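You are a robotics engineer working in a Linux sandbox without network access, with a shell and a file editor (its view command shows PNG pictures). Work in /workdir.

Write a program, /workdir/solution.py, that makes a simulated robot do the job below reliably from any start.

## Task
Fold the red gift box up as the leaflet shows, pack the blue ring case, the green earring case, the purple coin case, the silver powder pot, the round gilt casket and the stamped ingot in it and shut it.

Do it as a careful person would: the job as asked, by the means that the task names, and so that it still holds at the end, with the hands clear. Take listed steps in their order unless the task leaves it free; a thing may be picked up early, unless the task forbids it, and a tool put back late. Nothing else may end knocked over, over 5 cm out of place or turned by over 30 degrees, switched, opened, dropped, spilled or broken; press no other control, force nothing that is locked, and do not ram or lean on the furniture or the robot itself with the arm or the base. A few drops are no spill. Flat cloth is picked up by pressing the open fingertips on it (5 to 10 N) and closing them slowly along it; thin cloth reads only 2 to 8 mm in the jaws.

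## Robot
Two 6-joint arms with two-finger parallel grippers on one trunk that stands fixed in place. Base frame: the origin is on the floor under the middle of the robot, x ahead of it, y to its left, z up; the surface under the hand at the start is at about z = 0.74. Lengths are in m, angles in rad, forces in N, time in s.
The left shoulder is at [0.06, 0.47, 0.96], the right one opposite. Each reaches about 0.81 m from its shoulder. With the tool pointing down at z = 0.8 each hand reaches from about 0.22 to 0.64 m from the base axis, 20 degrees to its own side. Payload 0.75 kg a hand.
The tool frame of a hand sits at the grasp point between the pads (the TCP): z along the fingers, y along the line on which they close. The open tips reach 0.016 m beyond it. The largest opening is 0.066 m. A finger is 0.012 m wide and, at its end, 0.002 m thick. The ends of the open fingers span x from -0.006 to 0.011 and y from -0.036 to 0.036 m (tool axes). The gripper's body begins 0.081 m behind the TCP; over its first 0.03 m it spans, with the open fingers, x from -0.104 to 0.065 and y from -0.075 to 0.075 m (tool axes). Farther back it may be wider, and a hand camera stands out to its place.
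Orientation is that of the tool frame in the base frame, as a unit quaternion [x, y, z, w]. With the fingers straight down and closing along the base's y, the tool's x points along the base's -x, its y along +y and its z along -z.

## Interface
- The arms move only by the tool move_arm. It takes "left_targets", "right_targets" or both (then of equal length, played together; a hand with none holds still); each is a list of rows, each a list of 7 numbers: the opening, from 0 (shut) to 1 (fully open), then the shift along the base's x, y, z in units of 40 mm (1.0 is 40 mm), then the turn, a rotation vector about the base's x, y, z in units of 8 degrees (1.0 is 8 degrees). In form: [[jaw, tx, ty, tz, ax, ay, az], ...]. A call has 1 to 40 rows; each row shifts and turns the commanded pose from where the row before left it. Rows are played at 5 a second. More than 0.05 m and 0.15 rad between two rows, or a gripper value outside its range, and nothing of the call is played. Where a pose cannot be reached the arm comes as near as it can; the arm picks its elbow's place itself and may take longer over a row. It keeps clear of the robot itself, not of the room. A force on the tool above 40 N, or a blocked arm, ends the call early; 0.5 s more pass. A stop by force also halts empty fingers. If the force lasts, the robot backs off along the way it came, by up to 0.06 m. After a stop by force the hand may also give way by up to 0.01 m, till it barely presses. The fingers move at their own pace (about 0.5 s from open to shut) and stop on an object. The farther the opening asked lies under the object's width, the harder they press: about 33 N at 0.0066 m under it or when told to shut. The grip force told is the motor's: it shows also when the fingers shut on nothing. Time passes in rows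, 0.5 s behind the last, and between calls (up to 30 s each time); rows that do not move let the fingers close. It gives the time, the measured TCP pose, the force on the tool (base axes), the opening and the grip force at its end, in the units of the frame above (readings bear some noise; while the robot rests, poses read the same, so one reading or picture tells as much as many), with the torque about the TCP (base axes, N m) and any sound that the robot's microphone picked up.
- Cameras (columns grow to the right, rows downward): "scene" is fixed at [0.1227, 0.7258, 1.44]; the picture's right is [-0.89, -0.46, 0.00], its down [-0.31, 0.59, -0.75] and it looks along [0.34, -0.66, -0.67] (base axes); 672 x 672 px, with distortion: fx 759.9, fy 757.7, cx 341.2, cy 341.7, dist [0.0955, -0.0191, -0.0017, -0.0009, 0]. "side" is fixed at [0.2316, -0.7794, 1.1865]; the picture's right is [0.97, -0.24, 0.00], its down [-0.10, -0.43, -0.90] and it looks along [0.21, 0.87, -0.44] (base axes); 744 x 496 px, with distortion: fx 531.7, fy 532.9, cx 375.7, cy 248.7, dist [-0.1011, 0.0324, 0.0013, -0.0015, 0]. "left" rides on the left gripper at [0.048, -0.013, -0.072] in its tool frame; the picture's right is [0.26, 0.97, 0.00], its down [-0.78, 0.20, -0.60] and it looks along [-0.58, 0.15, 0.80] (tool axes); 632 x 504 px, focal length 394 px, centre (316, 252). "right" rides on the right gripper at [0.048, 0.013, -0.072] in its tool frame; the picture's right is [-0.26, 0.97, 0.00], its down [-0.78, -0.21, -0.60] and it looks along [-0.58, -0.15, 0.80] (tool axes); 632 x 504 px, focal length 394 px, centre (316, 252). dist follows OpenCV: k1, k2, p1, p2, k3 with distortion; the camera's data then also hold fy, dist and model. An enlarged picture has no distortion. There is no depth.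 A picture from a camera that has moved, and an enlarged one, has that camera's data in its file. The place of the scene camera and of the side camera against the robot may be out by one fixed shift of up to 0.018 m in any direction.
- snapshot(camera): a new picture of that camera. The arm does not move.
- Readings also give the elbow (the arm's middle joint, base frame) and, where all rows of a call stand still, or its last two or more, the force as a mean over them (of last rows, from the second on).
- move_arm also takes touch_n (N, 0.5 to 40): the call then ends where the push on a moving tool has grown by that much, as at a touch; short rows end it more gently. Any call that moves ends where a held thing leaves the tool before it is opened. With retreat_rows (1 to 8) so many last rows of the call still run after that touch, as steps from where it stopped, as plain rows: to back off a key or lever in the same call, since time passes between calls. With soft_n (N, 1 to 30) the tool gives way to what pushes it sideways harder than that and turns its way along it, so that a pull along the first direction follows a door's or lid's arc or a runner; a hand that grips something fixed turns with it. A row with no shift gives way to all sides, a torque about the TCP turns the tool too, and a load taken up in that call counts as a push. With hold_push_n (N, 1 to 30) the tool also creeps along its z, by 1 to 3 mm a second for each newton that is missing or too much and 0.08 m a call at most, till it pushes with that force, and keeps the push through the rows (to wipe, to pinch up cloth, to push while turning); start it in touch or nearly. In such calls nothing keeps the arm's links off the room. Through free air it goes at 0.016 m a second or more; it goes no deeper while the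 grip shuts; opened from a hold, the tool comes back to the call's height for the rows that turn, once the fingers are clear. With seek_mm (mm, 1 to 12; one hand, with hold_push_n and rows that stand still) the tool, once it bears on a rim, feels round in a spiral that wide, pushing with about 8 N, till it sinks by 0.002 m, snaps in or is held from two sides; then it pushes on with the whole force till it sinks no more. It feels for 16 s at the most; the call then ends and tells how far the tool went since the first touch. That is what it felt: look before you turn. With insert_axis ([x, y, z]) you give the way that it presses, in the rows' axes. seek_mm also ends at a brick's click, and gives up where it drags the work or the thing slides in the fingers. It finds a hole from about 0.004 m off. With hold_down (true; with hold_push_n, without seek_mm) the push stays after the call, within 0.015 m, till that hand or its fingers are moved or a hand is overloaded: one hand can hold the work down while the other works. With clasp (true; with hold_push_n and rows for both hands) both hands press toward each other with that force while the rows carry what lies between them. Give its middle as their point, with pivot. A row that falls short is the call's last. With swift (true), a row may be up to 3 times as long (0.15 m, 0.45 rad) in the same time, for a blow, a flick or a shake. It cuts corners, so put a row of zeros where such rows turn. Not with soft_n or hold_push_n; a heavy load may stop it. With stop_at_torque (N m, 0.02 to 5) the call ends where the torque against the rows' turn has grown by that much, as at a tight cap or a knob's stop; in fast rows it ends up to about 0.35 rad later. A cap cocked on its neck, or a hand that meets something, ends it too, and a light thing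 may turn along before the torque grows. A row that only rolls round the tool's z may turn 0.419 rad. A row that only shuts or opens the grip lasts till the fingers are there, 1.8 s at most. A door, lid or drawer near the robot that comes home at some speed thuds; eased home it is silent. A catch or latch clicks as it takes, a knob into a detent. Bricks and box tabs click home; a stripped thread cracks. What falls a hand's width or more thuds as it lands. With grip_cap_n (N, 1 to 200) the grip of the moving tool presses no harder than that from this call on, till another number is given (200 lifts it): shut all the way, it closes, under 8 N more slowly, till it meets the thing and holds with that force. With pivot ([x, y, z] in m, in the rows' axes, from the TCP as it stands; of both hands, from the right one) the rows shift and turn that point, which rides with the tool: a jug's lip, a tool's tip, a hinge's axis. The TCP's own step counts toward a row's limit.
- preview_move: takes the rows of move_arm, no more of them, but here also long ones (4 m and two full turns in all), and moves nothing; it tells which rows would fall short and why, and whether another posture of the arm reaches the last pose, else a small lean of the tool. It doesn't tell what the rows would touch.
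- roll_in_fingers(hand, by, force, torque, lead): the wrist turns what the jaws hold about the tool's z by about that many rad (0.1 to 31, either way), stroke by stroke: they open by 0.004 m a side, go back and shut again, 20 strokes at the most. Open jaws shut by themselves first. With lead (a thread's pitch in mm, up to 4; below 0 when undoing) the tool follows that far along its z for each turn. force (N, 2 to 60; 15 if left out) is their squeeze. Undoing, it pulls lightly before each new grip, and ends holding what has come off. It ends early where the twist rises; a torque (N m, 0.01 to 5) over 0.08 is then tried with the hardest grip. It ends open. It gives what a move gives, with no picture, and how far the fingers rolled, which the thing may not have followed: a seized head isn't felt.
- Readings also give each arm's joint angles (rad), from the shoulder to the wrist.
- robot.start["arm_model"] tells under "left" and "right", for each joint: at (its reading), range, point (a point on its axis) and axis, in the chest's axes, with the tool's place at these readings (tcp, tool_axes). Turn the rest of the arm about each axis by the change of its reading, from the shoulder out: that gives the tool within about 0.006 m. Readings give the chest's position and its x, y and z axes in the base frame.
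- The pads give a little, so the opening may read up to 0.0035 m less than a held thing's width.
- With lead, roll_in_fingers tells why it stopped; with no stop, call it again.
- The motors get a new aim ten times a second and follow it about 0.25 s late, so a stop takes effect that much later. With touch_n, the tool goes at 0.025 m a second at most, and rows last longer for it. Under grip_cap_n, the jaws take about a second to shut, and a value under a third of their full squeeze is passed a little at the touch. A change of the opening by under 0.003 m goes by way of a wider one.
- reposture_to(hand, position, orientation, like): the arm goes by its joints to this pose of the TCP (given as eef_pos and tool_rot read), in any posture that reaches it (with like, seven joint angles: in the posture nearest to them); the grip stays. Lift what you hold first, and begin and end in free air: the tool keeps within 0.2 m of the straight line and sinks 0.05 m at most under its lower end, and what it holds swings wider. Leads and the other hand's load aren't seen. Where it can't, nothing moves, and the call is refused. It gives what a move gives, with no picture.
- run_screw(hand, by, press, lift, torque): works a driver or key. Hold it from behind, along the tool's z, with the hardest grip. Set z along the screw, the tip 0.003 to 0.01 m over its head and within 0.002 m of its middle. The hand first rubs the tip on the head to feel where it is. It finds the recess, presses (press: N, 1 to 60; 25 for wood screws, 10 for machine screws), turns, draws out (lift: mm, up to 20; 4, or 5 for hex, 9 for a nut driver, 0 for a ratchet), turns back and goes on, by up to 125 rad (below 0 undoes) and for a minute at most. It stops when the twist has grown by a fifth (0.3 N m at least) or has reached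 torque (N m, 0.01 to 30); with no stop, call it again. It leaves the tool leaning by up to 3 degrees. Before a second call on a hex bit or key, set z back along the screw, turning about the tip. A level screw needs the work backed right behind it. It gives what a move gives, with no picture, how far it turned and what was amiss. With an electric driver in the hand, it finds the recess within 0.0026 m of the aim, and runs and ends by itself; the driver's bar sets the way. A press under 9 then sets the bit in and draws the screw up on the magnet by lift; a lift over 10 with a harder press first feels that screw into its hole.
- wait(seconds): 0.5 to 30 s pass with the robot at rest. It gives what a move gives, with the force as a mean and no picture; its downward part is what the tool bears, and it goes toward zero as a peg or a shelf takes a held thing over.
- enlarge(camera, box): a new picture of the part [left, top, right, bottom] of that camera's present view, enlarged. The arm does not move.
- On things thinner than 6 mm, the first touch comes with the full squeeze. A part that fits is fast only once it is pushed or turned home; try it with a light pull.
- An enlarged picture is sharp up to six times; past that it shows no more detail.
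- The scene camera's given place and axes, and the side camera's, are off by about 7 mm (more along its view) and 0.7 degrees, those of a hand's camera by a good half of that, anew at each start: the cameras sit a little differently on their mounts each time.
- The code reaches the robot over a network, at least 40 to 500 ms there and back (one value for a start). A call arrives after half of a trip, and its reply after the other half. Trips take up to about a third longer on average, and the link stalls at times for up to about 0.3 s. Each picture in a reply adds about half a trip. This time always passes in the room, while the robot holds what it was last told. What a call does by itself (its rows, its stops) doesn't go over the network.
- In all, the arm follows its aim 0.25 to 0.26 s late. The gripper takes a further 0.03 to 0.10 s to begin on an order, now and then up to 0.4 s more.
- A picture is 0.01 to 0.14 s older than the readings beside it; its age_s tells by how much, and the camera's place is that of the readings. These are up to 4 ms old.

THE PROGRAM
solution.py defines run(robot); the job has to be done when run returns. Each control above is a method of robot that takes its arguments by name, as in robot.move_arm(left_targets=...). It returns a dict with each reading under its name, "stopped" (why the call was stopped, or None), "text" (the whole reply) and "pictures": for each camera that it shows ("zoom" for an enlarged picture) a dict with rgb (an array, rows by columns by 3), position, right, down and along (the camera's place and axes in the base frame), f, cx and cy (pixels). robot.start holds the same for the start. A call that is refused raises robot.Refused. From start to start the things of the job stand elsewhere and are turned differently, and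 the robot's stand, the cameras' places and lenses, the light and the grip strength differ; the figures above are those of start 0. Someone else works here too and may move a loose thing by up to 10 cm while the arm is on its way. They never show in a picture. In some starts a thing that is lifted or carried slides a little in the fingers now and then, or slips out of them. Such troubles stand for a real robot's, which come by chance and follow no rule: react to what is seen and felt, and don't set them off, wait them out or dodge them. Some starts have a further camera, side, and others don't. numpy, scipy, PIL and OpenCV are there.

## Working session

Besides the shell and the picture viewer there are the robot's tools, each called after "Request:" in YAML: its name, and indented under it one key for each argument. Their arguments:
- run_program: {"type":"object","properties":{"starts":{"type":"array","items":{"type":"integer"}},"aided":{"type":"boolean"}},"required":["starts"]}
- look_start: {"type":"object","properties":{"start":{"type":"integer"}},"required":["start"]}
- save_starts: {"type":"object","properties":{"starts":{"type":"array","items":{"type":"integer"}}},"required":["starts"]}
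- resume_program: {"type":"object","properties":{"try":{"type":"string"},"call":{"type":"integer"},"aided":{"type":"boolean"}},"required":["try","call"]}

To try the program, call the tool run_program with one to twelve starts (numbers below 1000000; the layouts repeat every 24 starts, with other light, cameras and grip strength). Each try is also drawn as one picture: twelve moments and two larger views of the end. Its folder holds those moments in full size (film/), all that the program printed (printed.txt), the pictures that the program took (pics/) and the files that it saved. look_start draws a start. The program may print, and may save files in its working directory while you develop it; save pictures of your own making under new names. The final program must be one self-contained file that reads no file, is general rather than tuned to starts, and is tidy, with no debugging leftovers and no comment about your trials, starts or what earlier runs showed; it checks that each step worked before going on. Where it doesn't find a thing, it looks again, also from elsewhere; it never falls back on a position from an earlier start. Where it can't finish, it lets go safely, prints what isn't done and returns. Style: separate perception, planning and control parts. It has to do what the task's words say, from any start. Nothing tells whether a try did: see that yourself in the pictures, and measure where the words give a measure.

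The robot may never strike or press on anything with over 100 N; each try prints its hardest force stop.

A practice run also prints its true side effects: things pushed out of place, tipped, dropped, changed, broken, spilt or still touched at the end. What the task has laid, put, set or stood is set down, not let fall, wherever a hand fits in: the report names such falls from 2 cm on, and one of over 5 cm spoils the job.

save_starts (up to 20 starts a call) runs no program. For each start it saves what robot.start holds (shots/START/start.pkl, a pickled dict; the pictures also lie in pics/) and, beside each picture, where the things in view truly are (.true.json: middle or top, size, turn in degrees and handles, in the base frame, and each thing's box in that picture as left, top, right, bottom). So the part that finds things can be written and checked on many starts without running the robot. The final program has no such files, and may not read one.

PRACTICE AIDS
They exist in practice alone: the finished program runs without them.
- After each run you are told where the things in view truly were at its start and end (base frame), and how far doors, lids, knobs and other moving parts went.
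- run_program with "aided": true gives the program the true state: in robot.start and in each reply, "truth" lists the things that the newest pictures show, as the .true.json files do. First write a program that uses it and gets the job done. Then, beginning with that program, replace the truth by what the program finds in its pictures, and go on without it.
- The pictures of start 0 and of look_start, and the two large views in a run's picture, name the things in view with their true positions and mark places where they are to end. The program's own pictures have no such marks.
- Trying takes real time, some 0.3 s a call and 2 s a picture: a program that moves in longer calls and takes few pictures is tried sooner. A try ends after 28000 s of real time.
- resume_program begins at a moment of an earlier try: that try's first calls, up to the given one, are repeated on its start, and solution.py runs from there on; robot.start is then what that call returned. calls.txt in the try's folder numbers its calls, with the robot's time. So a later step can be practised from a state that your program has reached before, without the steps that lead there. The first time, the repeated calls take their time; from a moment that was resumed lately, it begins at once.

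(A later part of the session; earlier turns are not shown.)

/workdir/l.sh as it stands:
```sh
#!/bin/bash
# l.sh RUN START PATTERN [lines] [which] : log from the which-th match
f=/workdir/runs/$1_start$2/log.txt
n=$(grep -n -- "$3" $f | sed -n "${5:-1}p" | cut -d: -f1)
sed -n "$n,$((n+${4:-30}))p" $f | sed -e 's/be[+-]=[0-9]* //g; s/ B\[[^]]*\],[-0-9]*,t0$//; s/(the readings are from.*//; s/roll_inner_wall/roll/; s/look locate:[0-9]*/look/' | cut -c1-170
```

```bash
cd /workdir && sed -n 290,382p fin/4_control.py
```

```text
            way = [(landed[hand] + moved_with((start, axes), est.box, pose)[0] - start, axes)
                   for pose in np.linspace(est.box, to, rows + 1)[1:]]
            steps[hand] = hand.path(way[:2], push=unit(end - start) * 3 - UP * 10) + hand.path(way[2:] + way[-1:])
        arms.move(steps)
        left, right = (drags[hand][0] + hand.pose()[0] - landed[hand] for hand in spots)
        yaw = np.arctan2(right[0] - left[0], left[1] - right[1])
        est.disturb(0.008, 2, np.r_[right[:2] - rot_z(yaw)[:2, :2] @ spots[arms.right] / 1000, yaw])
    let_go(arms, *spots)
    arms.go({hand: hand.travel(*box_view(est, hand.name, est.at(*spot), *BOX_VIEWS[0]), gap=WIDE) for hand, spot in spots.items()})
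    for hand in spots:
        locate(arms, hand)


def carry(arms, to):
    """Slides the box to a new pose, holding it by its near side wall."""
    est = arms.est
    angle = est.angles['side-']
    grip = choose_grip(est, 'side-', lambda g: [moved_with(g.astride(angle, depth), est.box, pose)
                                                for depth in (20, -50) for pose in (est.box, to)])
    hand = arms.hands[grip.hand]
    arms.go({hand: hand.travel(*grip.lookout(), gap=WIDE)}, grip_cap_n=30)
    locate(arms, hand)
    grip = grip.anew()
    arms.go({hand: hand.travel(*grip.astride(angle, -10), gap=40)})
    if arms.move({hand: hand.line(*grip.astride(angle, 20)) + hand.stay(3, gap=0)}):
        start = hand.pose()
        rows = int(max(np.linalg.norm(moved_with(start, est.box, to)[0] - start[0]) / 0.012, abs(to[2] - est.box[2]) / 0.05)) + 1
        arms.move({hand: hand.path([moved_with(start, est.box, pose) for pose in np.linspace(est.box, to, rows + 1)[1:]])})
        end = hand.pose()
        yaw = rotvec(end[1] @ start[1].T)[2]
        est.disturb(0.004, 2, np.r_[(end[0] + rot_z(yaw) @ (est.at(0, 0) - start[0]))[:2], est.box[2] + yaw])
    arms.move({hand: hand.stay(2, gap=30) + hand.shift(-hand.pose()[1][:, 2] * 0.05)})
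    arms.go({hand: hand.travel(*grip.anew().lookout(), gap=WIDE)})
    locate(arms, hand)


def bring(arms, station, leeway=1.0):
    """Moves the box until it stands at a station."""
    for _ in range(4):
        if stands_at(arms.est, station, leeway):
            return
        arms.park()
        (carry if arms.est.angles['side-'] > 60 else slide)(arms, station.pose)
        arms.park()
    if not stands_at(arms.est, station, 2 * leeway):
        raise Failed('the box cannot be moved to where it can be worked')


# ---- Creasing a flap that lies on the table

def land(arms, grip, inset, gap, tilt):
    """Sets the open fingers down astride a flap, lightly."""
    hand = arms.hands[grip.hand]
    landed = arms.move({hand: hand.line(*grip.pose(inset, gap, tilt), rows=2, push=-UP * 10, at=grip.pivot(inset - 6))})
    grip.settle(hand.pose()[0], inset, gap, tilt)
    return landed


def leave(arms, grip, inset):
    """Unloads the fingers, opens them and lifts them off a flap."""
    hand = arms.hands[grip.hand]
    for _ in range(3):
        hand.relax()
        gap = hand.opening
        tilt, wider = np.degrees(rotvec(hand.pose()[1] @ grip.axes.T) @ grip.axis), min(WIDE, gap + 14)
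        grip.settle(hand.pose()[0], inset, gap, tilt)
        steps = hand.line(*grip.pose(inset, gap, tilt, 3), rows=1, push=NO_PUSH)
        steps += hand.line(*grip.pose(inset, wider, tilt, 6), rows=2, gap=wider)
        if arms.move({hand: steps + hand.line(*grip.pose(inset, wider, 0, 55), speed=0.12, gap=WIDE)}, grip_cap_n=30):
            return
        arms.move({hand: hand.shift(UP * 0.012)})
    raise Failed('the fingers do not come off the card')


def prise(arms, grip, rest, trim):
    """Pinches a low flap between its edge and the card inside its crease and tilts it up. Gives the angle reached."""
    hand, width = arms.hands[grip.hand], grip.line.width
    edge = flap_reach(width, rest)
    inset = min(11 if rest < 8 else 14, 59.5 - edge)
    gap = inset + edge + 6.5
    level = trim - np.degrees(3 / gap) - 0.8 if rest < 8 else -1.5
    arms.go({hand: hand.travel(*grip.pose(inset, gap, level, 7), gap=gap)}, grip_cap_n=30)
    idle, reached = hand.torque, 0.0
    for _ in range(7):
        landed = land(arms, grip, inset, gap, level)
        lever = (idle - hand.torque) @ grip.axis
        if not landed or lever > 0.08:
            break
        level += 0.7 if lever < -0.3 else 0.45  # the outer finger bears on the table, and must not
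    steps = hand.line(*grip.pose(inset, gap, level), rows=1, push=-UP * 19, at=grip.pivot(inset - 6))
    steps += hand.line(*grip.pose(inset, inset + edge, level), rows=3, gap=0) + hand.stay(1)
    if landed and arms.move({hand: steps}, grip_cap_n=13) and hand.opening > edge - 8:
        tilts = np.linspace(level, 50, 10)[1:]
```

```bash
cd /workdir && cat fin/5_job.py fin/dev.py x24.py
```

```text
# ======================================================================================================================
# The job
# ======================================================================================================================

class Job:
    WING, FLAP = (87, 162), (90, 166)

    def __init__(self, robot):
        self.robot, self.est, self.table = robot, Estimate(), Table()
        self.arms = Arms(robot, self.est)
        self.stations, self.packed = {}, []

    def steps(self):
        return [('find the blank and the things', self.survey),
                ('fold the side walls up', self.fold_sides),
                ('fold the ears in', self.fold_ears),
                ('fold the front wall and lock its tabs', self.fold_front),
                ("fold the lid's wings and flap", self.fold_lid),
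                *((f'pack the {name}', partial(self.pack, name)) for name in ITEMS),
                ('shut the lid', self.shut)]

    def find_blank(self, views):
        shots = [(view, view.camera) for view in views]
        self.est.x[Estimate.BOX] = find_box(shots, {}, np.array([0.47, 0.0]), 0.3, np.radians(np.arange(-180, 180, 3)))

    def survey(self):
        """Finds the blank, calibrates both arms on it, and maps the table."""
        arms, est = self.arms, self.est
        self.find_blank(map(View, self.robot.start['pictures'].values()))
        for hand in arms.hands.values():
            arms.repose(hand, home_pose(hand.name))
        points, seen = {arms.left: (0, 180), arms.right: (0, -70)}, []
        for place in BOX_VIEWS * 3:
            arms.go({hand: hand.glide(*box_view(est, hand.name, est.at(*point), *place), gap=WIDE) for hand, point in points.items()})
            views = {hand: arms.picture(hand) for hand in points}
            found = [est.see_box(hand.name, hand.q, view) for hand, view in views.items()]
            if not any(found):
                self.find_blank([*views.values(), View(self.robot.snapshot(camera='scene')['pictures']['scene'])])
                est.disturb(0.02, 4)
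            seen += [(hand.name, hand.q, view) for hand, view in views.items()]
            if min(est.box_seen.values()) >= len(BOX_VIEWS):
                break
        else:
            raise Failed('the blank cannot be made out')
        for name, q, view in seen:
            self.table.take(TableView(view, est.camera(name, q)), ())
        self.search(ITEMS, 3)
        self.stations = plan_stations(self.table.edge)

    def search(self, names, least=1):
        """Looks over the table afresh, from one place after another, until these things are found."""
        arms, table = self.arms, self.table
        table.items = {name: item for name, item in table.items.items() if name not in names}
        for count, place in enumerate(TABLE_VIEWS):
            if count >= least and all(name in table.items for name in names):
                break
            arms.go({hand: hand.travel(*table_view(name, *place), gap=WIDE) for name, hand in arms.hands.items()})
            for hand in arms.hands.values():
                table.take(arms.sight(hand), names)
        arms.park()

    def find_again(self, name, near):
        """Looks for a thing where it was last known to be, and then all over the table."""
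        arms = self.arms
        hand = arms.left if near[1] > 0 else arms.right
        arms.park(arms.right if hand is arms.left else arms.left)
        for place in BOX_VIEWS[::2]:
            arms.go({hand: hand.travel(*box_view(self.est, hand.name, np.r_[near, TABLE], *place), gap=WIDE)})
            self.table.take(arms.sight(hand), [name])
            if name in self.table.items:
                return
        self.search([name])
        if name not in self.table.items:
            raise Failed(f'the {name} is not to be found')

    def move_thing(self, name, choose, height):
        """Moves a thing as choose(mover) plans it, over and again if it is lost. Tells whether there was a plan."""
        near = self.est.box[:2]
        for _ in range(6):
            if name not in self.table.items:
                self.find_again(name, near)
            near = self.table.items[name].at
            transfer = approach(self.arms, self.table, name, choose)
            if transfer is None and name in self.table.items:
                return False
            if transfer and shift_thing(self.arms, self.table, name, transfer, height):
                return True
        raise Failed(f'the {name} cannot be got hold of')

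    def set_aside(self, name, margin):
        return self.move_thing(name, lambda mover: mover.aside(margin), 0.058 if card_height(self.est) > 0.01 else 0.03)

    def clear(self, *stations):
        """Moves the things that lie where card or fingers will come on the way through these stations."""
        margin = work_margin(self.table, [self.est.box] + [self.stations[name].pose for name in stations])
        for name, item in list(self.table.items.items()):
            if margin[self.table.cells(item.at[None])] < radius(ITEMS[name]) + 0.015:
                self.set_aside(name, margin)
        self.arms.park()

    def fold_sides(self):
        self.clear(*self.stations)
        locate(self.arms, self.arms.left, here=False)
        for name in ('side-', 'side+'):
            crease(self.arms, name, self.stations[name], 86, 154)

    def fold_ears(self):
        arms = self.arms
        for end, station, hand, holder, spot, tilt in (('back', 'back ears', arms.left, arms.right, (25, -150), 28),
                                                       ('front', 'front', arms.right, arms.left, (25, 200), 24)):
            bring(arms, self.stations[station])
            hold_down(arms, holder, spot, tilt, 14)
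            for side in '-+':
                fold_ear(arms, hand, f'{end} ear{side}')
            let_go(arms, holder)
            arms.park()

    def fold_front(self):
        self.search(ITEMS, 2)
        self.clear('front', 'wing-', 'lid')
        fold_front(self.arms, self.stations['front'])
        seat_tabs(self.arms)

    def fold_lid(self):
        crease(self.arms, 'wing-', self.stations['wing-'], *self.WING)
        crease(self.arms, 'wing+', self.stations['lid'], *self.WING)
        crease(self.arms, 'flap', self.stations['lid'], *self.FLAP)
        bring(self.arms, self.stations['lid'])
        for hand in self.arms.hands.values():
            locate(self.arms, hand, here=False)
            self.arms.park()

    def pack(self, name):
        """Packs one thing, by way of a nearer spot if it lies too far off to be picked up nearly upright."""
        arms, est = self.arms, self.est
        for _ in range(4):
            if self.move_thing(name, Mover.into_box, 0.06):
                hand = min(arms.hands.values(), key=lambda h: np.linalg.norm(h.pose()[0] - est.at(0, 0)))
                arms.go({hand: hand.shift(UP * 0.03, gap=WIDE) + hand.stay(2)})
                sight = arms.sight(hand)
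                if sight.cover(name, self.table.items[name].at, TABLE + THICK / 1000) > 0.6:
                    self.packed.append(name)
                    recognise(est, hand, sight.view)
                    return
                del self.table.items[name]
            elif not self.set_aside(name, work_margin(self.table, [est.box, est.box])):
                break
        raise Failed(f'the {name} cannot be brought into the box')

    def shut(self):
        arms = self.arms
        arms.park()
        locate(arms, arms.right, here=False)
        hold_down(arms, arms.right, (0, -57), 44, 12, 47)
        lift_lid(arms)
        push_lid_over(arms)
        self.est.expect('back', 90, 40)
        arms.park()
        look_at_lid(arms)
        arms.park()
        if not lid_is_shut(self.est):
            raise Failed('the lid does not stay shut')

    def withdraw(self):
        """Lets go of everything and takes the hands away."""
        for hand in self.arms.hands.values():
            with suppress(Failed, self.robot.Refused):
                hand.relax()
                self.arms.move({hand: hand.shift(UP * 0.002, push=NO_PUSH) + hand.stay(3, gap=min(WIDE, hand.opening + 12))
                                + hand.shift(-hand.aimed()[1][:, 2] * 0.05)})
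                self.arms.park(hand)


def run(robot):
    job = Job(robot)
    steps = job.steps()
    for done, (_, step) in enumerate(steps):
        try:
            step()
        except (Failed, robot.Refused) as trouble:
            print(f'Stopped: {trouble}. Not done:', '; '.join(what for what, _ in steps[done:]))
            job.withdraw()
            return
    print('The box is folded, packed and shut.')

# ---------------- development hooks (not part of the final program)
import builtins,sys,pickle,traceback,time
np.set_printoptions(precision=4,suppress=True,linewidth=200)
class D: n=0; T={}; last=[]; t=0; job=None; k=-1; fit=None; zooms=True
def log(*a):
    with open('log.txt','a') as f: builtins.print(*a,file=f)
def print(*a): log(*a); builtins.print(*a)
ALIAS={'left side':'side-','right side':'side+','left front ear':'front ear-','right front ear':'front ear+','left back ear':'back ear-','right back ear':'back ear+','front wall':'front','wall top':'top','inner wall':'inner','back wall':'back','lid':'lid','left lid wing':'wing-','right lid wing':'wing+','lid flap':'flap'}
def sh(n): return n.replace('front ear','fe').replace('back ear','be').replace('side','s').replace('wing','w')
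def vec(v,k=1): return '['+' '.join(f'{a:.{k}f}' for a in v)+']'
def tru():
    return ' '.join(f"{sh(ALIAS[t['name'][13:]])}={t['now']:.0f}" for t in sorted(D.last,key=lambda t:t['name']) if 'now' in t and abs(t['now'])>1.5 and t['name'][13:] in ALIAS)+''.join(f" B{vec(t['centre'],3)},{t['yaw']:.0f},t{t['tilt']}" for t in D.last if t['name']=='red gift box')
class Spy:
    def __init__(s,robot): s._r=robot; s.start=robot.start; s.Refused=robot.Refused; s.note(robot.start)
    def note(s,r):
        if 'truth' in r:
            D.last=r['truth']
            for t in r['truth']: D.T[t['name'].replace('red gift box ','')]=t
        D.t=r.get('t',D.t); D.r=r
    def __getattr__(s,name):
        def call(**kw):
            r=getattr(s._r,name)(**kw); D.n+=1; s.note(r)
            if name in('move_arm','wait','reposture_to'):
                for l in r['text'].split('\n'):
                    if l and not l.startswith(('t:','left_','right_','chest','left joints','right joints','stops so far')): log(f'#{D.n}   TEXT',l[:110])
            return r
        return call
def caller():
    f=sys._getframe(2)
    while f.f_code.co_name in('go','follow','trace','<genexpr>','<listcomp>','dev_move','dev_follow','recognise','dev_see'): f=f.f_back
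    return f'{f.f_code.co_name}:{f.f_lineno}'
def state(h,goal,tag):
    p,R=h.est.tips(h.name,goal); pn,Rn=h.pose(); RB=rot_z(h.est.box[2])
    log(f"#{D.n} {tag} {h.name[0]} at{vec(RB.T@(pn-h.est.at(0,0))*1000,0)} e{vec(RB.T@(pn-p)*1000)} F{vec(RB.T@D.r[h.name+'_contact_force'],0)} o{h.opening:.1f} |",tru())
_move,_follow,_see,_borne,_picture=Arms.move,Arms.follow,Estimate.see_box,borne_out,Arms.picture
def dev_move(s,steps,learn=False,**kw):
    goals={h:h.goal for h in steps}; ok=_move(s,steps,learn,**kw)
    for h,g in goals.items():
        if not ok or not learn or np.linalg.norm(h.est.tips(h.name,g)[0]-h.pose()[0])>0.006: state(h,g,caller()+('' if ok else ' BLOCKED'))
    return ok
def dev_borne(view,camera,angles,watched):
    D.fit=(camera,angles,support(view,camera,angles),mismatch(view,camera,angles),support(view,camera,angles,watched) if watched else None); return _borne(view,camera,angles,watched)
def dev_see(s,hand,q,view,options=None):
    with open('looks.pkl','ab') as f: pickle.dump(dict(n=view.n,h=hand,q=q,options=options,est=dict(s.__dict__),blind=np.packbits(view.blind)),f)
    t0=time.process_time(); ok=_see(s,hand,q,view,options); cam,ang,sup,mis,own=D.fit; b=s.box
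    log(f"#{view.n} look {caller()} {hand[0]} {'ok' if ok else 'FAIL'} {sup[0]}/{sup[1]} m{mis[0]*100:.0f},{mis[1]*100:.0f} {'' if own is None else f'{own[0]}/{own[1]} '}{time.process_time()-t0:.1f}s B[{b[0]:.4f} {b[1]:.4f} {np.degrees(b[2]):.1f}]",' '.join(f'{sh(k)}={a:.0f}' for k,a in ang.items() if abs(a)>1.5),'|',tru())
    im=view.rgb.copy()
    for p in outline(view,cam,panel_poses(ang))[1]: cv2.circle(im,tuple(np.round(p*16).astype(int).tolist()),16,(0,255,255),-1,cv2.LINE_AA,4)
    cv2.imwrite(f'ov_{view.n:03d}_{hand}.jpg',im[:,:,::-1]); return ok
def dev_picture(s,hand):
    v=_picture(s,hand); v.n=D.n
    with open('pics.pkl','ab') as f: pickle.dump(dict(n=D.n,h=hand.name,q=hand.q,cam=s.est.camera(hand.name,hand.q),blind=np.packbits(v.blind),by=caller()),f)
    return v
Arms.move,Estimate.see_box,borne_out,Arms.picture=dev_move,dev_see,dev_borne,dev_picture
def zoom(x,y,z,half):
    if not D.zooms: return
    pics=D.job.robot.start['pictures']; cam='side' if 'side' in pics else 'scene'; p=pics[cam]
    d=D.job.est.at(x,y,z)-p['position']; w=d@p['along']; u=d@p['right']/w*p['f']+p['cx']; v=d@p['down']/w*p['f']+p['cy']; k=half/w*p['f']; H,W=p['rgb'].shape[:2]
    D.job.robot.enlarge(camera=cam,box=[int(max(0,u-k)),int(max(0,v-k)),int(min(W,u+k)),int(min(H,v+k))]); log(f'#{D.n} zoom |',tru())
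def traced(owner,name,show=lambda *a,**k:'',after=None):
    f=owner[name] if isinstance(owner,dict) else getattr(owner,name)
    def g(*a,**k):
        log(f'== {name}',show(*a,**k),f't={D.t:.0f}'); r=f(*a,**k)
        if after: after(r,*a)
        return r
    owner.__setitem__(name,g) if isinstance(owner,dict) else setattr(owner,name,g)
def items(*_):
    for n,s in D.job.table.items.items():
        t=D.T.get(n); log('   item',n,vec(s.at,3),f'{np.degrees(s.yaw):.0f} q{s.quality:.2f}','' if t is None else f"err{vec((s.at-t['centre'][:2])*1000,0)} yaw{t['yaw']:.0f}")
G=globals()
traced(G,'crease',lambda a,n,*r:(n,r[1:])); traced(G,'fold_ear',lambda a,h,n:n); traced(G,'slide',lambda a,to:to); traced(G,'carry',lambda a,to:to)
traced(G,'prise',lambda a,g,r,t:f'{g.hand} lean{g.lean} rest{r:.0f}'); traced(G,'wrap',lambda a,g,r,t:f'{g.hand} lean{g.lean} rest{r:.0f} goal{t}')
traced(G,'plough_front'); traced(G,'roll_inner_wall',lambda a,g,e,r:'tight' if e is TIGHT_ENTRY else 'loose',lambda *a:zoom(0,-69,30,0.1)); traced(G,'squeeze_front',after=lambda *a:zoom(0,-69,30,0.1))
traced(G,'seat_tabs',after=lambda *a:(zoom(0,-69,30,0.1),log('   clicks',D.job.arms.clicks)))
traced(G,'lift_lid',after=lambda *a:zoom(0,80,50,0.18)); traced(G,'push_lid_over',after=lambda *a:zoom(0,20,50,0.15))
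traced(G,'shift_thing',lambda a,t,n,tr,h:f"{n} {tr.hand} {vec(tr.pick.place,3)} c{tr.pick.closing:.0f} l{tr.pick.lean} g{tr.pick.gap} -> {vec(tr.put.place,3)} c{tr.put.closing:.0f} true{vec(D.T[n]['centre'],3) if n in D.T else ''} yaw{D.T[n]['yaw'] if n in D.T else ''}",lambda r,a,t,n,*_:log('   arrived',r,vec(D.T[n]['centre'],3) if n in D.T else ''))
traced(Job,'search',lambda j,n,*a:len(n),items); traced(Job,'find_again',lambda j,n,at:(n,at)); traced(Job,'pack',lambda j,n:n); traced(Job,'clear'); traced(Job,'shut'); traced(Job,'withdraw'); traced(Job,'survey',after=lambda r,j:log('   edge',j.table.edge))
_trace=trace
def trace(arms,grip,keys,*a,**k):
    ok=_trace(arms,grip,keys,*a,**k)
    if keys is LID_UP or keys is LID_DOWN or keys is LID_HOME: zoom(0,-10,60,0.13)
    return ok
KEYS={0: [0.3268, 0.1336, 0.9996], 1: [0.3229, 0.1442, 1.0485], 2: [0.3979, 0.2885, 1.0736], 3: [0.344, 0.074, 0.9979], 4: [0.3329, 0.1167, 1.016], 5: [0.3923, 0.1407, 0.9776], 6: [0.4352, 0.2692, 0.9967], 7: [0.3402, 0.0934, 1.0222], 8: [0.4315, 0.3505, 1.0445], 9: [0.3302, 0.1257, 1.0545], 10: [0.3354, 0.1098, 0.9993], 11: [0.3738, 0.1856, 0.9681], 12: [0.3305, 0.1244, 1.0437], 13: [0.2841, 0.0487, 1.0396], 14: [0.2737, 0.0919, 1.0631], 15: [0.2673, 0.1114, 1.0687], 16: [0.267, 0.1112, 1.0713], 17: [0.3266, 0.1328, 1.0021], 18: [0.3771, 0.178, 0.9736], 19: [0.3414, 0.0886, 1.0153], 20: [0.3289, 0.128, 0.994], 21: [0.3246, 0.1394, 0.9998], 22: [0.3741, 0.1848, 1.0186], 23: [0.365, 0.2027, 0.9985], 24: [0.3676, 0.1979, 1.0268], 25: [0.3695, 0.1943, 1.0158], 26: [0.3646, 0.2039, 1.0377], 27: [0.3439, 0.0742, 1.0095], 28: [0.3335, 0.1148, 1.0322], 29: [0.3812, 0.1691, 0.9858], 30: [0.3767, 0.1791, 0.9975], 31: [0.3365, 0.1067, 0.9913], 32: [0.3948, 0.3421, 1.0567], 33: [0.3158, 0.1584, 1.0281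], 34: [0.2774, 0.0823, 1.0675], 35: [0.3576, 0.2158, 0.9926], 36: [0.3492, 0.6863, 0.9757], 37: [0.3474, 0.0575, 0.9977], 38: [0.3305, 0.1231, 0.9993], 39: [0.338, 0.1014, 1.0116]}
_init=Job.__init__
def dev_init(s,robot): _init(s,robot); D.job=s
Job.__init__=dev_init
_run=run
def variant(k): pass
def afterwards(): pass
def run(robot):
    D.k=min(KEYS,key=lambda s:np.abs(np.array(KEYS[s])-robot.start['left_eef_pos']).sum()); variant(D.k)
    try: _run(Spy(robot)); afterwards()
    except Exception: print(traceback.format_exc()[-1200:])
    log('== end',f't={D.t:.0f}','clicks',D.job.arms.clicks,'|',tru())

def variant(k):
    Job.WING={0:(87,162),2:(87,162),5:(88,164),8:(87,162),9:(86,160),11:(89,166),14:(87,162),21:(87,162)}.get(k,(87,162))
    Job.FLAP={0:(90,166),2:(86,160),5:(93,170),8:(84,154),9:(90,166),11:(86,160),14:(84,154),21:(90,166)}.get(k,(90,166))
def afterwards():
    D.job.robot.wait(seconds=20); zoom(0,20,50,0.15)
```

```bash
cd /workdir && grep -n "==" runs/024_start5/log.txt | tail -25; grep -n "^#2[89][0-9]\|^#30[0-9]" runs/024_start5/log.txt | cut -c1-200 | head -50
```

```text
97:== crease ('side+', (86, 154)) t=311
98:== carry [0.405 0.06  0.   ] t=311
105:== prise left lean14 rest0 t=332
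113:== prise left lean14 rest15 t=348
120:== prise left lean14 rest28 t=363
126:== wrap left lean14 rest52 goal154 t=378
132:== carry [0.405 0.06  0.   ] t=403
139:== wrap left lean14 rest84 goal154 t=424
150:== fold_ear back ear- t=455
172:== fold_ear back ear+ t=518
185:== carry [ 0.405 -0.06   0.   ] t=554
195:== carry [ 0.405 -0.06   0.   ] t=574
208:== fold_ear front ear- t=596
215:== fold_ear front ear+ t=624
224:== search 6 t=660
234:== clear  t=682
235:== crease ('inner', (14,)) t=682
237:== prise right lean8 rest-1 t=684
244:== prise right lean8 rest5 t=698
259:== plough_front  t=731
264:== roll_inner_wall tight t=745
283:== squeeze_front  t=767
291:== crease ('inner', (14,)) t=779
312:== withdraw  t=818
317:== end t=852 clicks 0 | inner=24 fe-=82 top=2 B[0.416 -0.020 0.741],5,t0
227:#280 park:1505 l at[-85 407 212] e[-4.9 -5.3 1.7] F[8 -4 2] o66.0 | fe-=88 fe+=87 B[0.411 -0.046 0.742],1,t0
236:#282 look locate:1535 r ok 88/124 m1,0 0.6s B[0.4117 -0.0503 0.2] s+=86 fe+=88 be+=88 s-=80 fe-=88 be-=88 | be-=89 fe-=88 s-=86 fe+=87 s+=86 B[0.411 -0.046 0.742],1,t0
238:#284 land:1633 r at[-7 -146 2] e[-1.7 -3.2 -0.2] F[1 1 20] o66.0 | be-=89 fe-=88 s-=86 fe+=87 s+=86 B[0.411 -0.046 0.742],1,t0
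239:#285 land:1633 r at[-9 -146 1] e[-1.8 -0.6 -0.5] F[6 5 1] o65.9 | be-=89 fe-=88 s-=86 fe+=87 s+=86 B[0.411 -0.046 0.742],1,t0
240:#286 prise:1671 r at[-10 -143 1] e[-1.0 -0.2 -0.5] F[-3 -3 20] o50.1 | be-=89 fe-=88 s-=86 fe+=87 s+=86 B[0.410 -0.050 0.742],0,t0
241:#287 prise:1677 r at[-8 -128 19] e[0.5 0.7 -4.7] F[-1 -8 15] o37.6 | inner=4 be-=89 fe-=92 s-=92 fe+=87 s+=86 top=2 B[0.406 -0.049 0.741],2,t0
242:#288 leave:1648 r at[-9 -142 59] e[-1.1 0.1 0.5] F[8 8 -4] o66.1 | inner=4 be-=89 fe-=89 s-=88 fe+=87 s+=86 top=2 B[0.405 -0.045 0.742],2,t0
243:#290 look locate:1535 r ok 115/121 m0,0 55/57 1.3s B[0.4067 -0.0462 1.7] top=4 s+=86 fe+=87 be+=88 s-=80 fe-=88 be-=88 | inner=4 be-=89 fe-=89 s-=88 fe+=87 s+=86 top=2 B[0.405 -0.045 0.742],2,t0
245:#292 land:1633 r at[-8 -146 2] e[-2.5 -3.3 0.3] F[-4 -1 24] o66.1 | inner=4 be-=89 fe-=89 s-=88 fe+=87 s+=86 top=2 B[0.405 -0.045 0.742],2,t0
246:#293 land:1633 r at[-8 -146 2] e[-0.7 -0.1 -0.3] F[9 8 2] o65.5 | inner=4 be-=89 fe-=89 s-=88 fe+=87 s+=86 top=2 B[0.405 -0.045 0.742],2,t0
247:#294 land:1633 r at[-8 -146 2] e[0.0 0.0 -0.6] F[-4 -3 13] o65.6 | inner=4 be-=89 fe-=89 s-=88 fe+=87 s+=86 top=2 B[0.405 -0.045 0.742],2,t0
248:#295 land:1633 r at[-8 -146 2] e[-0.0 0.1 -0.3] F[-6 -7 15] o65.6 | inner=4 be-=89 fe-=89 s-=88 fe+=87 s+=86 top=2 B[0.405 -0.045 0.741],2,t0
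249:#296 prise:1671 r at[-9 -140 2] e[-0.6 1.9 0.0] F[-3 -3 23] o53.7 | inner=4 be-=89 fe-=89 s-=88 fe+=87 s+=86 top=2 B[0.405 -0.046 0.742],2,t0
250:#297 prise:1677 r at[-7 -131 22] e[0.8 -2.3 -0.9] F[-4 -12 20] o44.7 | inner=55 be-=89 fe-=88 s-=88 fe+=87 s+=86 top=8 B[0.405 -0.045 0.742],2,t0
251:#298 leave:1648 r at[-7 -147 57] e[0.3 -0.6 -2.1] F[9 7 -4] o66.1 | inner=24 be-=89 fe-=82 s-=87 fe+=87 s+=86 B[0.404 -0.042 0.742],2,t0
252:#300 look locate:1535 r ok 101/119 m1,0 56/57 1.6s B[0.4055 -0.0429 1.5] top=4 inner=20 s+=86 fe+=87 be+=88 s-=80 fe-=88 be-=88 | inner=24 be-=89 fe-=82 s-=87 fe+=87 s+=86 B[0.404 -0.042 0.742],2,
253:#302 locate:1539 l at[-110 125 99] e[13.5 21.3 1.4] F[-3 8 3] o66.0 | be-=89 fe-=82 s-=87 be+=87 B[0.404 -0.042 0.742],2,t0
254:#303 look locate:1541 l ok 151/179 m0,1 0.9s B[0.4053 -0.0411 1.5] top=4 inner=19 s+=85 fe+=86 be+=87 s-=86 fe-=89 be-=88 | be-=89 fe-=82 s-=87 be+=87 B[0.404 -0.042 0.742],2,t0
255:#304 hold_down:1558 l at[36 77 8] e[26.1 24.8 -3.4] F[-1 1 3] o0.1 | be-=89 s-=87 be+=87 fe+=87 s+=86 B[0.404 -0.042 0.742],2,t0
256:#305 hold_down:1559 l at[37 75 4] e[26.5 22.8 0.6] F[-8 10 22] o0.1 | be-=89 s-=87 be+=87 fe+=87 s+=86 B[0.405 -0.044 0.742],2,t0
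257:#306 hold_down:1561 l at[37 75 4] e[22.5 19.0 0.1] F[-4 3 24] o0.1 | be-=89 s-=87 be+=87 fe+=87 s+=86 B[0.405 -0.044 0.742],2,t0
258:#308 look locate:1535 r ok 82/89 m0,0 0.7s B[0.4050 -0.0415 1.6] top=4 inner=20 s+=86 fe+=86 be+=87 s-=87 fe-=89 be-=88 | inner=24 be-=89 be+=87 s+=86 B[0.405 -0.044 0.742],2,t0
```

```bash
cd /workdir && ./l.sh 024 9 "== crease" 90
```

```text
== crease ('side-', (86, 154)) t=127
== slide [0.404 0.06  0.   ] t=132
#47 slide:1576 l at[-2 183 4] e[-1.9 2.8 0.7] F[-6 7 20] o0.1 | 
#47 slide:1576 r at[-5 -93 2] e[-4.7 -0.8 -0.7] F[-7 -5 18] o0.1 | 
#48 slide:1583 l at[12 287 4] e[-2.2 0.3 -0.1] F[5 -8 7] o0.1 | 
#48 slide:1583 r at[-6 2 3] e[12.4 -10.9 0.7] F[-6 -13 14] o0.1 | 
#49 let_go:1568 l at[-1 193 56] e[1.0 0.2 -0.5] F[0 0 -7] o0.1 | 
#49 let_go:1568 r at[-6 -93 53] e[-1.1 -0.3 -3.1] F[0 0 -6] o0.1 | 
#51 look l ok 124/145 m0,5 0.9s B[0.4138 0.0471 3.1]  | 
#52 look r ok 147/168 m0,0 1.0s B[0.4133 0.0472 3.0]  | 
#55 look l ok 100/114 m0,1 0.8s B[0.4135 0.0471 3.0]  | 
== prise left lean4 rest-0 t=155
#57 land:1633 l at[-119 37 1] e[-1.8 2.4 -0.8] F[-2 4 20] o65.8 | 
#58 prise:1671 l at[-115 37 1] e[0.8 0.1 0.0] F[-4 6 24] o56.5 | 
#59 prise:1677 l at[-108 36 21] e[-4.6 -1.0 -0.9] F[-11 6 22] o43.3 | s-=55
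#60 leave:1648 l at[-121 36 56] e[-0.8 -0.3 -2.6] F[6 -11 -4] o65.7 | s-=26
#62 look l ok 102/102 m0,1 47/47 1.9s B[0.4184 0.0465 3.3] s-=25 | s-=26
== prise left lean4 rest25 t=170
#64 land:1633 l at[-118 36 2] e[-3.3 1.3 -0.6] F[-3 4 18] o65.1 | s-=26
#65 prise:1671 l at[-112 37 2] e[2.0 0.3 -0.1] F[-1 3 20] o51.5 | s-=26
#66 prise:1677 l at[-104 36 19] e[-1.4 -0.0 -2.2] F[-10 4 19] o36.9 | s-=79
#67 leave:1648 l at[-119 36 57] e[-1.1 -0.0 -1.7] F[6 -10 -5] o65.9 | s-=38
#69 look l ok 98/109 m0,1 47/55 1.9s B[0.4236 0.0464 3.3] s-=38 | s-=38
== wrap left lean6 rest38 goal154 t=185
#71 land:1633 l at[-109 37 3] e[-3.1 1.8 -0.5] F[-3 3 19] o65.3 | s-=38
#72   TEXT stopped in row 19 (left hand): the force on the tool passed its limit at 40 N 
#72 wrap:1698 BLOCKED l at[-100 33 22] e[-18.4 -4.3 14.7] F[1 -0 5] o54.5 | s-=38
#73 leave:1648 l at[-111 30 62] e[2.5 -3.3 4.0] F[7 -11 -4] o66.1 | s-=38
#74 crease:1733 l at[-78 70 112] e[3.8 -2.6 4.6] F[7 -10 -4] o66.1 | s-=38
#75 look l ok 97/110 m0,1 51/61 1.4s B[0.4371 0.0455 4.0] s-=38 be-=-6 | s-=38
== slide [0.404 0.06  0.   ] t=208
#80 slide:1576 l at[-2 182 3] e[-2.2 2.0 -0.1] F[-5 5 19] o0.1 | 
#80 slide:1576 r at[-2 -94 3] e[-1.7 -1.7 -0.1] F[-6 -6 15] o0.0 | 
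#81 slide:1583 l at[-23 197 3] e[-1.1 -1.1 0.2] F[9 -7 5] o0.1 | 
#81 slide:1583 r at[-33 -83 3] e[7.2 -6.7 0.4] F[12 7 7] o0.0 | 
#82 let_go:1568 l at[-1 187 55] e[1.4 -0.5 -0.8] F[-0 -0 -7] o0.1 | 
#82 let_go:1568 r at[-3 -95 52] e[-1.9 -1.5 -4.3] F[-0 1 -6] o0.0 | 
#84 look l ok 120/141 m0,3 0.6s B[0.4099 0.0541 1.4] s-=38 be-=-6 | s-=38
#85 look r ok 104/112 m0,0 0.8s B[0.4104 0.0543 1.5] s-=38 be-=-6 | s-=38
#88 look l ok 90/102 m0,1 0.9s B[0.4105 0.0544 1.5] s-=38 be-=-5 | s-=38
== wrap left lean4 rest38 goal154 t=231
#90 land:1633 l at[-109 38 3] e[-3.2 2.6 -0.8] F[-4 5 20] o65.4 | s-=38
#91   TEXT stopped in row 18 (left hand): the force on the tool passed its limit at 40 N 
#91 wrap:1698 BLOCKED l at[-99 35 22] e[-18.1 -2.1 14.5] F[1 -0 4] o52.7 | s-=38
#92 leave:1648 l at[-112 32 61] e[1.7 -3.2 2.9] F[5 -11 -5] o66.2 | s-=38
#93 crease:1733 l at[-78 73 112] e[4.2 -2.5 3.7] F[6 -8 -4] o66.2 | s-=38
#94 look l ok 92/111 m0,1 44/58 1.8s B[0.4224 0.0534 1.7] s-=38 be-=-6 | s-=38
== wrap left lean4 rest38 goal154 t=245
#96 land:1633 l at[-109 37 3] e[-3.3 2.0 -0.5] F[-3 5 18] o65.4 | s-=38
#97   TEXT stopped in row 15 (left hand): the force on the tool passed its limit at 40 N 
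#97 wrap:1698 BLOCKED l at[-102 36 18] e[-20.2 -1.5 10.3] F[9 -8 2] o39.2 | s-=61
#98 leave:1648 l at[-106 33 60] e[0.6 -2.2 1.2] F[6 -10 -4] o66.0 | s-=38
#100 look l ok 95/112 m0,0 50/63 1.5s B[0.4377 0.0530 2.7] s-=38 be-=-6 | s-=38
== slide [0.404 0.06  0.   ] t=268
#105 slide:1576 l at[-1 182 3] e[-1.4 1.5 -0.3] F[-2 4 19] o0.0 | 
#105 slide:1576 r at[-3 -92 3] e[-2.9 -0.3 -0.2] F[-9 -9 17] o0.0 | 
#106 slide:1583 l at[-27 190 3] e[-0.2 -0.2 0.4] F[9 -5 5] o0.0 | 
#106 slide:1583 r at[-35 -88 3] e[5.6 -4.4 0.6] F[11 9 6] o0.0 | 
#107 let_go:1568 l at[-0 185 55] e[1.4 -1.0 -0.7] F[-1 -0 -6] o0.0 | 
#107 let_go:1568 r at[-5 -93 52] e[-1.7 -0.7 -4.0] F[-0 1 -7] o0.0 | 
#109 look l ok 119/139 m0,3 0.9s B[0.4102 0.0563 0.9] s-=38 be-=-6 | s-=38
#110 look r ok 103/113 m0,0 0.7s B[0.4100 0.0564 0.8] s-=38 be-=-6 | s-=38
#113 look l ok 89/101 m0,0 0.9s B[0.4101 0.0565 0.8] s-=38 be-=-5 | s-=38
== wrap left lean4 rest38 goal154 t=291
#115 land:1633 l at[-109 37 3] e[-3.0 1.7 -0.5] F[-3 4 19] o65.5 | s-=38
#116   TEXT stopped in row 18 (left hand): the force on the tool passed its limit at 40 N 
#116 wrap:1698 BLOCKED l at[-99 34 22] e[-18.0 -2.3 14.1] F[3 -4 -1] o38.5 | s-=62
#117 leave:1648 l at[-105 30 66] e[1.5 -4.6 4.2] F[7 -11 -3] o65.8 | s-=38
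#118 crease:1733 l at[-79 71 117] e[2.9 -3.1 4.8] F[7 -8 -4] o65.8 | s-=38
#119 look l FAIL 40/104 m1,2 30/48 1.7s B[0.4101 0.0565 0.8] s-=78 fe-=-6 be-=-6 | s-=38
#119 look l ok 94/110 m0,1 49/63 2.0s B[0.4361 0.0546 2.3] s-=38 be-=-6 | s-=38
== slide [0.404 0.06  0.   ] t=316
#124 slide:1576 l at[-2 181 3] e[-2.4 0.6 -0.3] F[-2 1 19] o0.0 | 
#124 slide:1576 r at[-1 -93 3] e[-1.0 -0.8 -0.5] F[4 3 17] o0.0 | 
#125 slide:1583 l at[-27 187 3] e[-0.1 -0.2 0.4] F[9 -7 6] o0.0 | 
#125 slide:1583 r at[-31 -90 3] e[5.6 -4.3 0.8] F[11 9 7] o0.0 | 
#126 let_go:1568 l at[-2 182 56] e[0.8 -2.0 -0.6] F[-0 0 -7] o0.0 | 
#126 let_go:1568 r at[-2 -94 51] e[-0.8 -1.5 -5.3] F[0 -1 -6] o0.0 | 
#128 look l ok 118/137 m0,2 0.9s B[0.4106 0.0571 0.8] s-=38 be-=-6 | s-=38
#129 look r ok 102/112 m0,0 0.6s B[0.4103 0.0571 0.8] s-=38 be-=-6 | s-=38
#132 look l ok 87/102 m0,1 0.9s B[0.4102 0.0571 0.7] s-=38 be-=-5 | s-=38
== wrap left lean4 rest38 goal154 t=339
#134 land:1633 l at[-109 37 3] e[-2.9 1.7 -0.5] F[-2 3 19] o65.6 | s-=38
#135   TEXT stopped in row 14 (left hand): the force on the tool passed its limit at 40 N 
#135 wrap:1698 BLOCKED l at[-103 35 18] e[-22.1 -1.4 10.5] F[9 -8 1] o40.2 | s-=59
#136 leave:1648 l at[-104 32 65] e[3.0 -3.6 6.1] F[6 -10 -4] o66.1 | s-=38
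#137 crease:1733 l at[-77 72 116] e[4.1 -2.8 6.9] F[6 -8 -4] o66.1 | s-=38
#138 look l ok 92/107 m0,1 44/55 1.5s B[0.4226 0.0561 1.7] s-=38 be-=-6 | s-=38
== wrap left lean4 rest38 goal154 t=352
#140 land:1633 l at[-110 39 3] e[-3.5 3.7 -0.8] F[-3 6 18] o65.4 | s-=38
#141   TEXT stopped in row 19 (left hand): the force on the tool passed its limit at 40 N 
```

```bash
cd /workdir && sed -n 185,226p runs/024_start5/log.txt | cut -c1-150; sed -n 228,235p runs/024_start5/log.txt | cut -c1-100; sed -n 259,317p runs/024_start5/log.txt | grep " l \|TEXT" | cut -c1-150; ls runs/024_start5 | head -20; sed -n 274,306p runs/024_start5/calls.txt | cut -c1-200
```

```text
== carry [ 0.405 -0.06   0.   ] t=554
#228 carry:1600 l at[-63 89 110] e[11.5 9.5 2.4] F[-7 7 0] o65.5 | be-=89 fe-=-12 s-=79 be+=87 s+=82 B[0.400 0.058 0.742],-2,t0
#229 look locate:1535 l ok 189/204 m1,0 0.9s B[0.4017 0.0600 -2.2] s+=82 fe+=-18 be+=87 s-=79 fe-=-11 be-=89 | be-=89 fe-=-12 s-=79 be+=87 s+=82 B[0.4
#230 carry:1603 l at[-95 50 59] e[5.4 10.3 1.2] F[1 -1 4] o39.8 | be-=89 fe-=-12 s-=79 be+=87 B[0.400 0.058 0.742],-2,t0
#231 carry:1604 l at[-99 52 24] e[-0.8 11.6 -3.9] F[-2 3 4] o1.8 | be-=89 fe-=-12 s-=85 be+=87 B[0.399 0.059 0.741],-2,t0
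#232 carry:1607 l at[-81 -66 23] e[12.3 6.4 -0.7] F[-6 13 11] o1.8 | be-=89 fe-=-12 s-=84 be+=87 B[0.416 -0.055 0.741],1,t0
#233 carry:1611 l at[-112 47 58] e[5.0 -0.4 -15.2] F[1 -1 -6] o29.9 | be-=89 fe-=-12 s-=84 be+=87 B[0.416 -0.055 0.741],1,t0
#234 carry:1612 l at[-68 77 91] e[6.2 -3.2 -17.0] F[0 -2 -6] o65.9 | be-=89 fe-=-12 s-=84 be+=87 s+=82 B[0.416 -0.055 0.741],1,t0
#235 look locate:1535 l ok 99/151 m1,1 0.8s B[0.4209 -0.0534 0.7] s+=82 fe+=-18 be+=88 s-=80 fe-=-11 be-=88 | be-=89 fe-=-12 s-=84 be+=87 s+=82 B[0.41
#236 park:1505 l at[-84 401 217] e[1.4 -14.0 6.6] F[8 -4 1] o65.9 | fe-=-12 B[0.416 -0.055 0.741],1,t0
== carry [ 0.405 -0.06   0.   ] t=574
#237 carry:1600 l at[-68 80 109] e[6.3 0.0 0.7] F[-8 11 0] o65.9 | be-=89 fe-=-12 s-=84 be+=87 s+=82 B[0.416 -0.055 0.741],1,t0
#238 look locate:1535 l ok 110/163 m1,1 0.9s B[0.4208 -0.0534 0.8] s+=82 fe+=-18 be+=88 s-=80 fe-=-11 be-=88 | be-=89 fe-=-12 s-=84 be+=87 s+=82 B[0.4
#239 carry:1603 l at[-105 47 57] e[1.2 6.6 0.5] F[0 -3 3] o40.0 | be-=89 fe-=-12 s-=84 be+=87 B[0.416 -0.055 0.741],1,t0
#240 carry:1604 l at[-101 46 27] e[0.1 6.1 -0.6] F[-6 12 7] o1.5 | be-=89 fe-=-12 s-=80 be+=87 B[0.420 -0.058 0.742],1,t0
#241 carry:1607 l at[-107 49 27] e[9.5 8.0 -0.3] F[7 -12 -0] o1.5 | be-=89 fe-=-12 s-=79 be+=87 B[0.414 -0.056 0.741],1,t0
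#242 carry:1611 l at[-117 43 66] e[2.9 5.6 -9.7] F[0 -2 -6] o29.6 | be-=89 fe-=-12 s-=79 be+=87 B[0.414 -0.056 0.741],1,t0
#243 carry:1612 l at[-72 80 101] e[2.5 0.5 -7.3] F[1 -1 -6] o66.0 | be-=89 fe-=-12 s-=79 be+=87 s+=82 B[0.414 -0.056 0.741],1,t0
#244 look locate:1535 l ok 145/161 m1,0 0.8s B[0.4152 -0.0541 0.6] s+=82 fe+=-18 be+=87 s-=79 fe-=-11 be-=88 | be-=89 fe-=-12 s-=79 be+=87 s+=82 B[0.4
#245 park:1505 l at[-85 403 217] e[-4.1 -12.2 7.0] F[8 -3 -0] o66.0 | fe-=-12 fe+=-18 B[0.414 -0.056 0.741],1,t0
#246 hold_down:1558 l at[22 210 17] e[-2.8 10.2 6.0] F[2 -1 3] o0.0 | be-=89 be+=87 s+=82 B[0.414 -0.056 0.741],1,t0
#247 hold_down:1559 l at[23 212 4] e[-1.6 12.5 1.0] F[-8 5 16] o0.0 | be-=89 be+=87 s+=82 B[0.415 -0.057 0.742],1,t0
#248 hold_down:1561 l at[21 215 4] e[-2.4 11.5 -0.2] F[7 -6 7] o0.0 | be-=89 be+=87 s+=82 B[0.414 -0.054 0.742],1,t0
== fold_ear front ear- t=596
#250 look locate:1535 r ok 76/81 m0,1 0.6s B[0.4156 -0.0516 0.7] s+=82 fe+=-18 be+=88 s-=79 fe-=-12 be-=88 | fe-=-12 s-=79 be+=87 B[0.414 -0.053 0.742
#252 fold_ear:1756 r at[-108 -109 26] e[-1.8 -2.2 -1.4] F[1 2 4] o2.3 | fe-=-13 s-=86 lid=2 B[0.414 -0.053 0.742],1,t1
#253 fold_ear:1757 r at[-82 -23 29] e[-0.8 4.1 0.8] F[7 14 -4] o2.4 | be-=89 fe-=157 s-=86 B[0.412 -0.053 0.742],1,t0
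#255 fold_ear:1759 r at[-57 -67 30] e[-0.5 0.8 -0.1] F[7 9 -2] o2.3 | fe-=88 s-=86 B[0.411 -0.053 0.742],0,t0
#256 fold_ear:1761 r at[-57 -68 62] e[-0.5 -0.6 -2.5] F[-0 -1 -6] o26.0 | fe-=88 s-=86 B[0.411 -0.053 0.742],0,t0
#258 look locate:1535 r ok 139/148 m0,0 26/26 1.3s B[0.4139 -0.0517 0.5] s+=82 fe+=-17 be+=88 s-=79 fe-=88 be-=88 | fe-=88 s-=86 B[0.411 -0.053 0.742]
== fold_ear front ear+ t=624
#260 look locate:1535 r ok 117/137 m0,0 0.8s B[0.4133 -0.0525 0.4] s+=83 fe+=-17 be+=88 s-=80 fe-=89 be-=88 | be+=87 fe+=-18 s+=82 B[0.411 -0.053 0.74
#262 fold_ear:1756 r at[109 -108 22] e[-1.4 -1.5 -4.4] F[-14 -10 2] o2.2 | fe+=-16 s+=86 B[0.410 -0.052 0.742],0,t0
#263 fold_ear:1757 r at[80 -26 27] e[-1.2 1.3 -0.8] F[-17 -14 2] o2.8 | be+=87 fe+=153 s+=84 B[0.412 -0.051 0.743],1,t1
#265 fold_ear:1759 r at[54 -67 26] e[-1.9 0.8 -3.7] F[15 13 -6] o2.3 | fe+=88 s+=86 B[0.410 -0.051 0.742],0,t0
#266 fold_ear:1761 r at[56 -68 59] e[-0.1 -0.9 -6.0] F[1 0 -6] o26.2 | fe+=87 s+=86 B[0.410 -0.051 0.742],0,t0
#268 look locate:1535 r ok 87/94 m0,0 30/30 1.3s B[0.4127 -0.0521 0.3] s+=86 fe+=88 be+=88 s-=79 fe-=89 be-=88 | fe+=87 s+=86 B[0.410 -0.051 0.742],0,
#269 let_go:1568 l at[22 230 52] e[2.0 11.3 -4.9] F[-1 0 -7] o0.0 | fe+=87 s+=86 B[0.411 -0.046 0.742],1,t0
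#270 park:1505 l at[-81 406 210] e[-0.6 -7.0 0.5] F[7 -4 -0] o66.0 | fe-=88 fe+=87 B[0.411 -0.046 0.742],1,t0
== search 6 t=660
#271 search:2032 l at[-107 348 230] e[3.6 -4.9 -0.0] F[-7 4 -3] o66.0 | fe-=88 s-=86 B[0.411 -0.046 0.742],1,t0
#277 search:2032 l at[36 273 225] e[7.6 0.5 -4.6] F[-10 7 -4] o66.0 | fe-=88 fe+=87 B[0.411 -0.046 0.742],1,t0
   item green earring case [0.368 0.423] 0 q0.75 err[3 5] yaw0
   item silver powder pot [0.450 0.401] 0 q0.68 err[3 1] yaw-144
   item stamped ingot [0.424 -0.359] 177 q0.71 err[-1 -2] yaw-3
   item blue ring case [0.625 0.407] 72 q0.77 err[3 2] yaw167
   item purple coin case [0.498 -0.295] 33 q0.84 err[1 -2] yaw34
   item round gilt casket [0.584 -0.264] 0 q0.74 err[-1 -1] yaw-178
== clear  t=682
== crease ('inner', (14,)) t=682
#337 let_go:1568 l at[52 95 40] e[15.2 20.1 -16.5] F[4 -4 -7] o0.1 | back=8 fe-=82 be+=88 fe+=87 s+=86 B[0.409 -0.038 0.741],2,t0
#338 park:1505 l at[-63 384 210] e[0.8 -19.9 -0.2] F[8 -4 0] o65.8 | inner=24 fe-=82 top=2 B[0.409 -0.038 0.741],2,t0
#342 locate:1539 l at[-111 122 93] e[10.7 16.8 -4.2] F[-3 8 1] o65.8 | back=8 be-=88 fe-=82 s-=87 be+=88 B[0.409 -0.038 0.741],2,t0
#343 look locate:1541 l ok 158/189 m1,1 0.8s B[0.4095 -0.0371 2.3] front=-4 top=17 inner=14 s+=86 fe+=87 be+=88 s-=87 fe-=89 be-=88 | back=8 be-=88 fe
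#344 hold_down:1558 l at[36 72 9] e[25.5 19.6 -2.1] F[0 1 4] o0.0 | back=8 be-=88 s-=87 be+=88 fe+=87 s+=86 B[0.409 -0.038 0.741],2,t0
#345 hold_down:1559 l at[37 72 3] e[26.9 19.7 0.5] F[-4 7 22] o0.0 | back=8 be-=88 s-=87 be+=88 fe+=87 s+=86 B[0.409 -0.039 0.751],2,t8
#346 hold_down:1561 l at[37 72 3] e[22.9 16.1 -0.0] F[1 -1 29] o0.0 | back=8 be-=88 s-=87 be+=88 fe+=87 s+=86 B[0.409 -0.039 0.751],2,t8
#357 withdraw:2144 l at[41 121 30] e[10.1 17.7 -14.5] F[7 -5 -7] o12.1 | back=8 be-=88 fe-=82 s-=87 be+=89 s+=82 B[0.416 -0.020 0.741],5,t0
#358 park:1505 l at[-66 379 209] e[-2.3 -21.2 -0.9] F[8 -4 -1] o66.1 | back=8 be-=88 fe-=82 s-=87 be+=89 B[0.416 -0.020 0.741],5,t0
calls.txt
film
film.png
log.txt
looks.pkl
ov_004_left.jpg
ov_005_right.jpg
ov_007_left.jpg
ov_008_right.jpg
ov_010_left.jpg
ov_011_right.jpg
ov_013_left.jpg
ov_014_right.jpg
ov_061_left.jpg
ov_068_left.jpg
ov_069_right.jpg
ov_076_left.jpg
ov_077_right.jpg
ov_080_left.jpg
ov_087_left.jpg
274 669.0 s move_arm
275 669.1 s snapshot
276 670.1 s snapshot
277 676.2 s move_arm
278 676.2 s snapshot
279 677.7 s snapshot
280 681.7 s move_arm
281 684.4 s move_arm
282 684.4 s snapshot
283 687.4 s move_arm
284 688.3 s move_arm
285 689.3 s move_arm
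286 690.9 s move_arm
287 693.3 s move_arm
288 696.2 s move_arm
289 697.8 s move_arm
290 697.9 s snapshot
291 701.7 s move_arm
292 702.7 s move_arm
293 703.7 s move_arm
294 704.6 s move_arm
295 705.6 s move_arm
296 707.2 s move_arm
297 709.8 s move_arm
298 712.6 s move_arm
299 714.2 s move_arm
300 714.3 s snapshot
301 718.9 s move_arm
302 722.1 s move_arm
303 722.1 s snapshot
304 727.1 s move_arm
305 728.1 s move_arm
306 728.9 s move_arm
```

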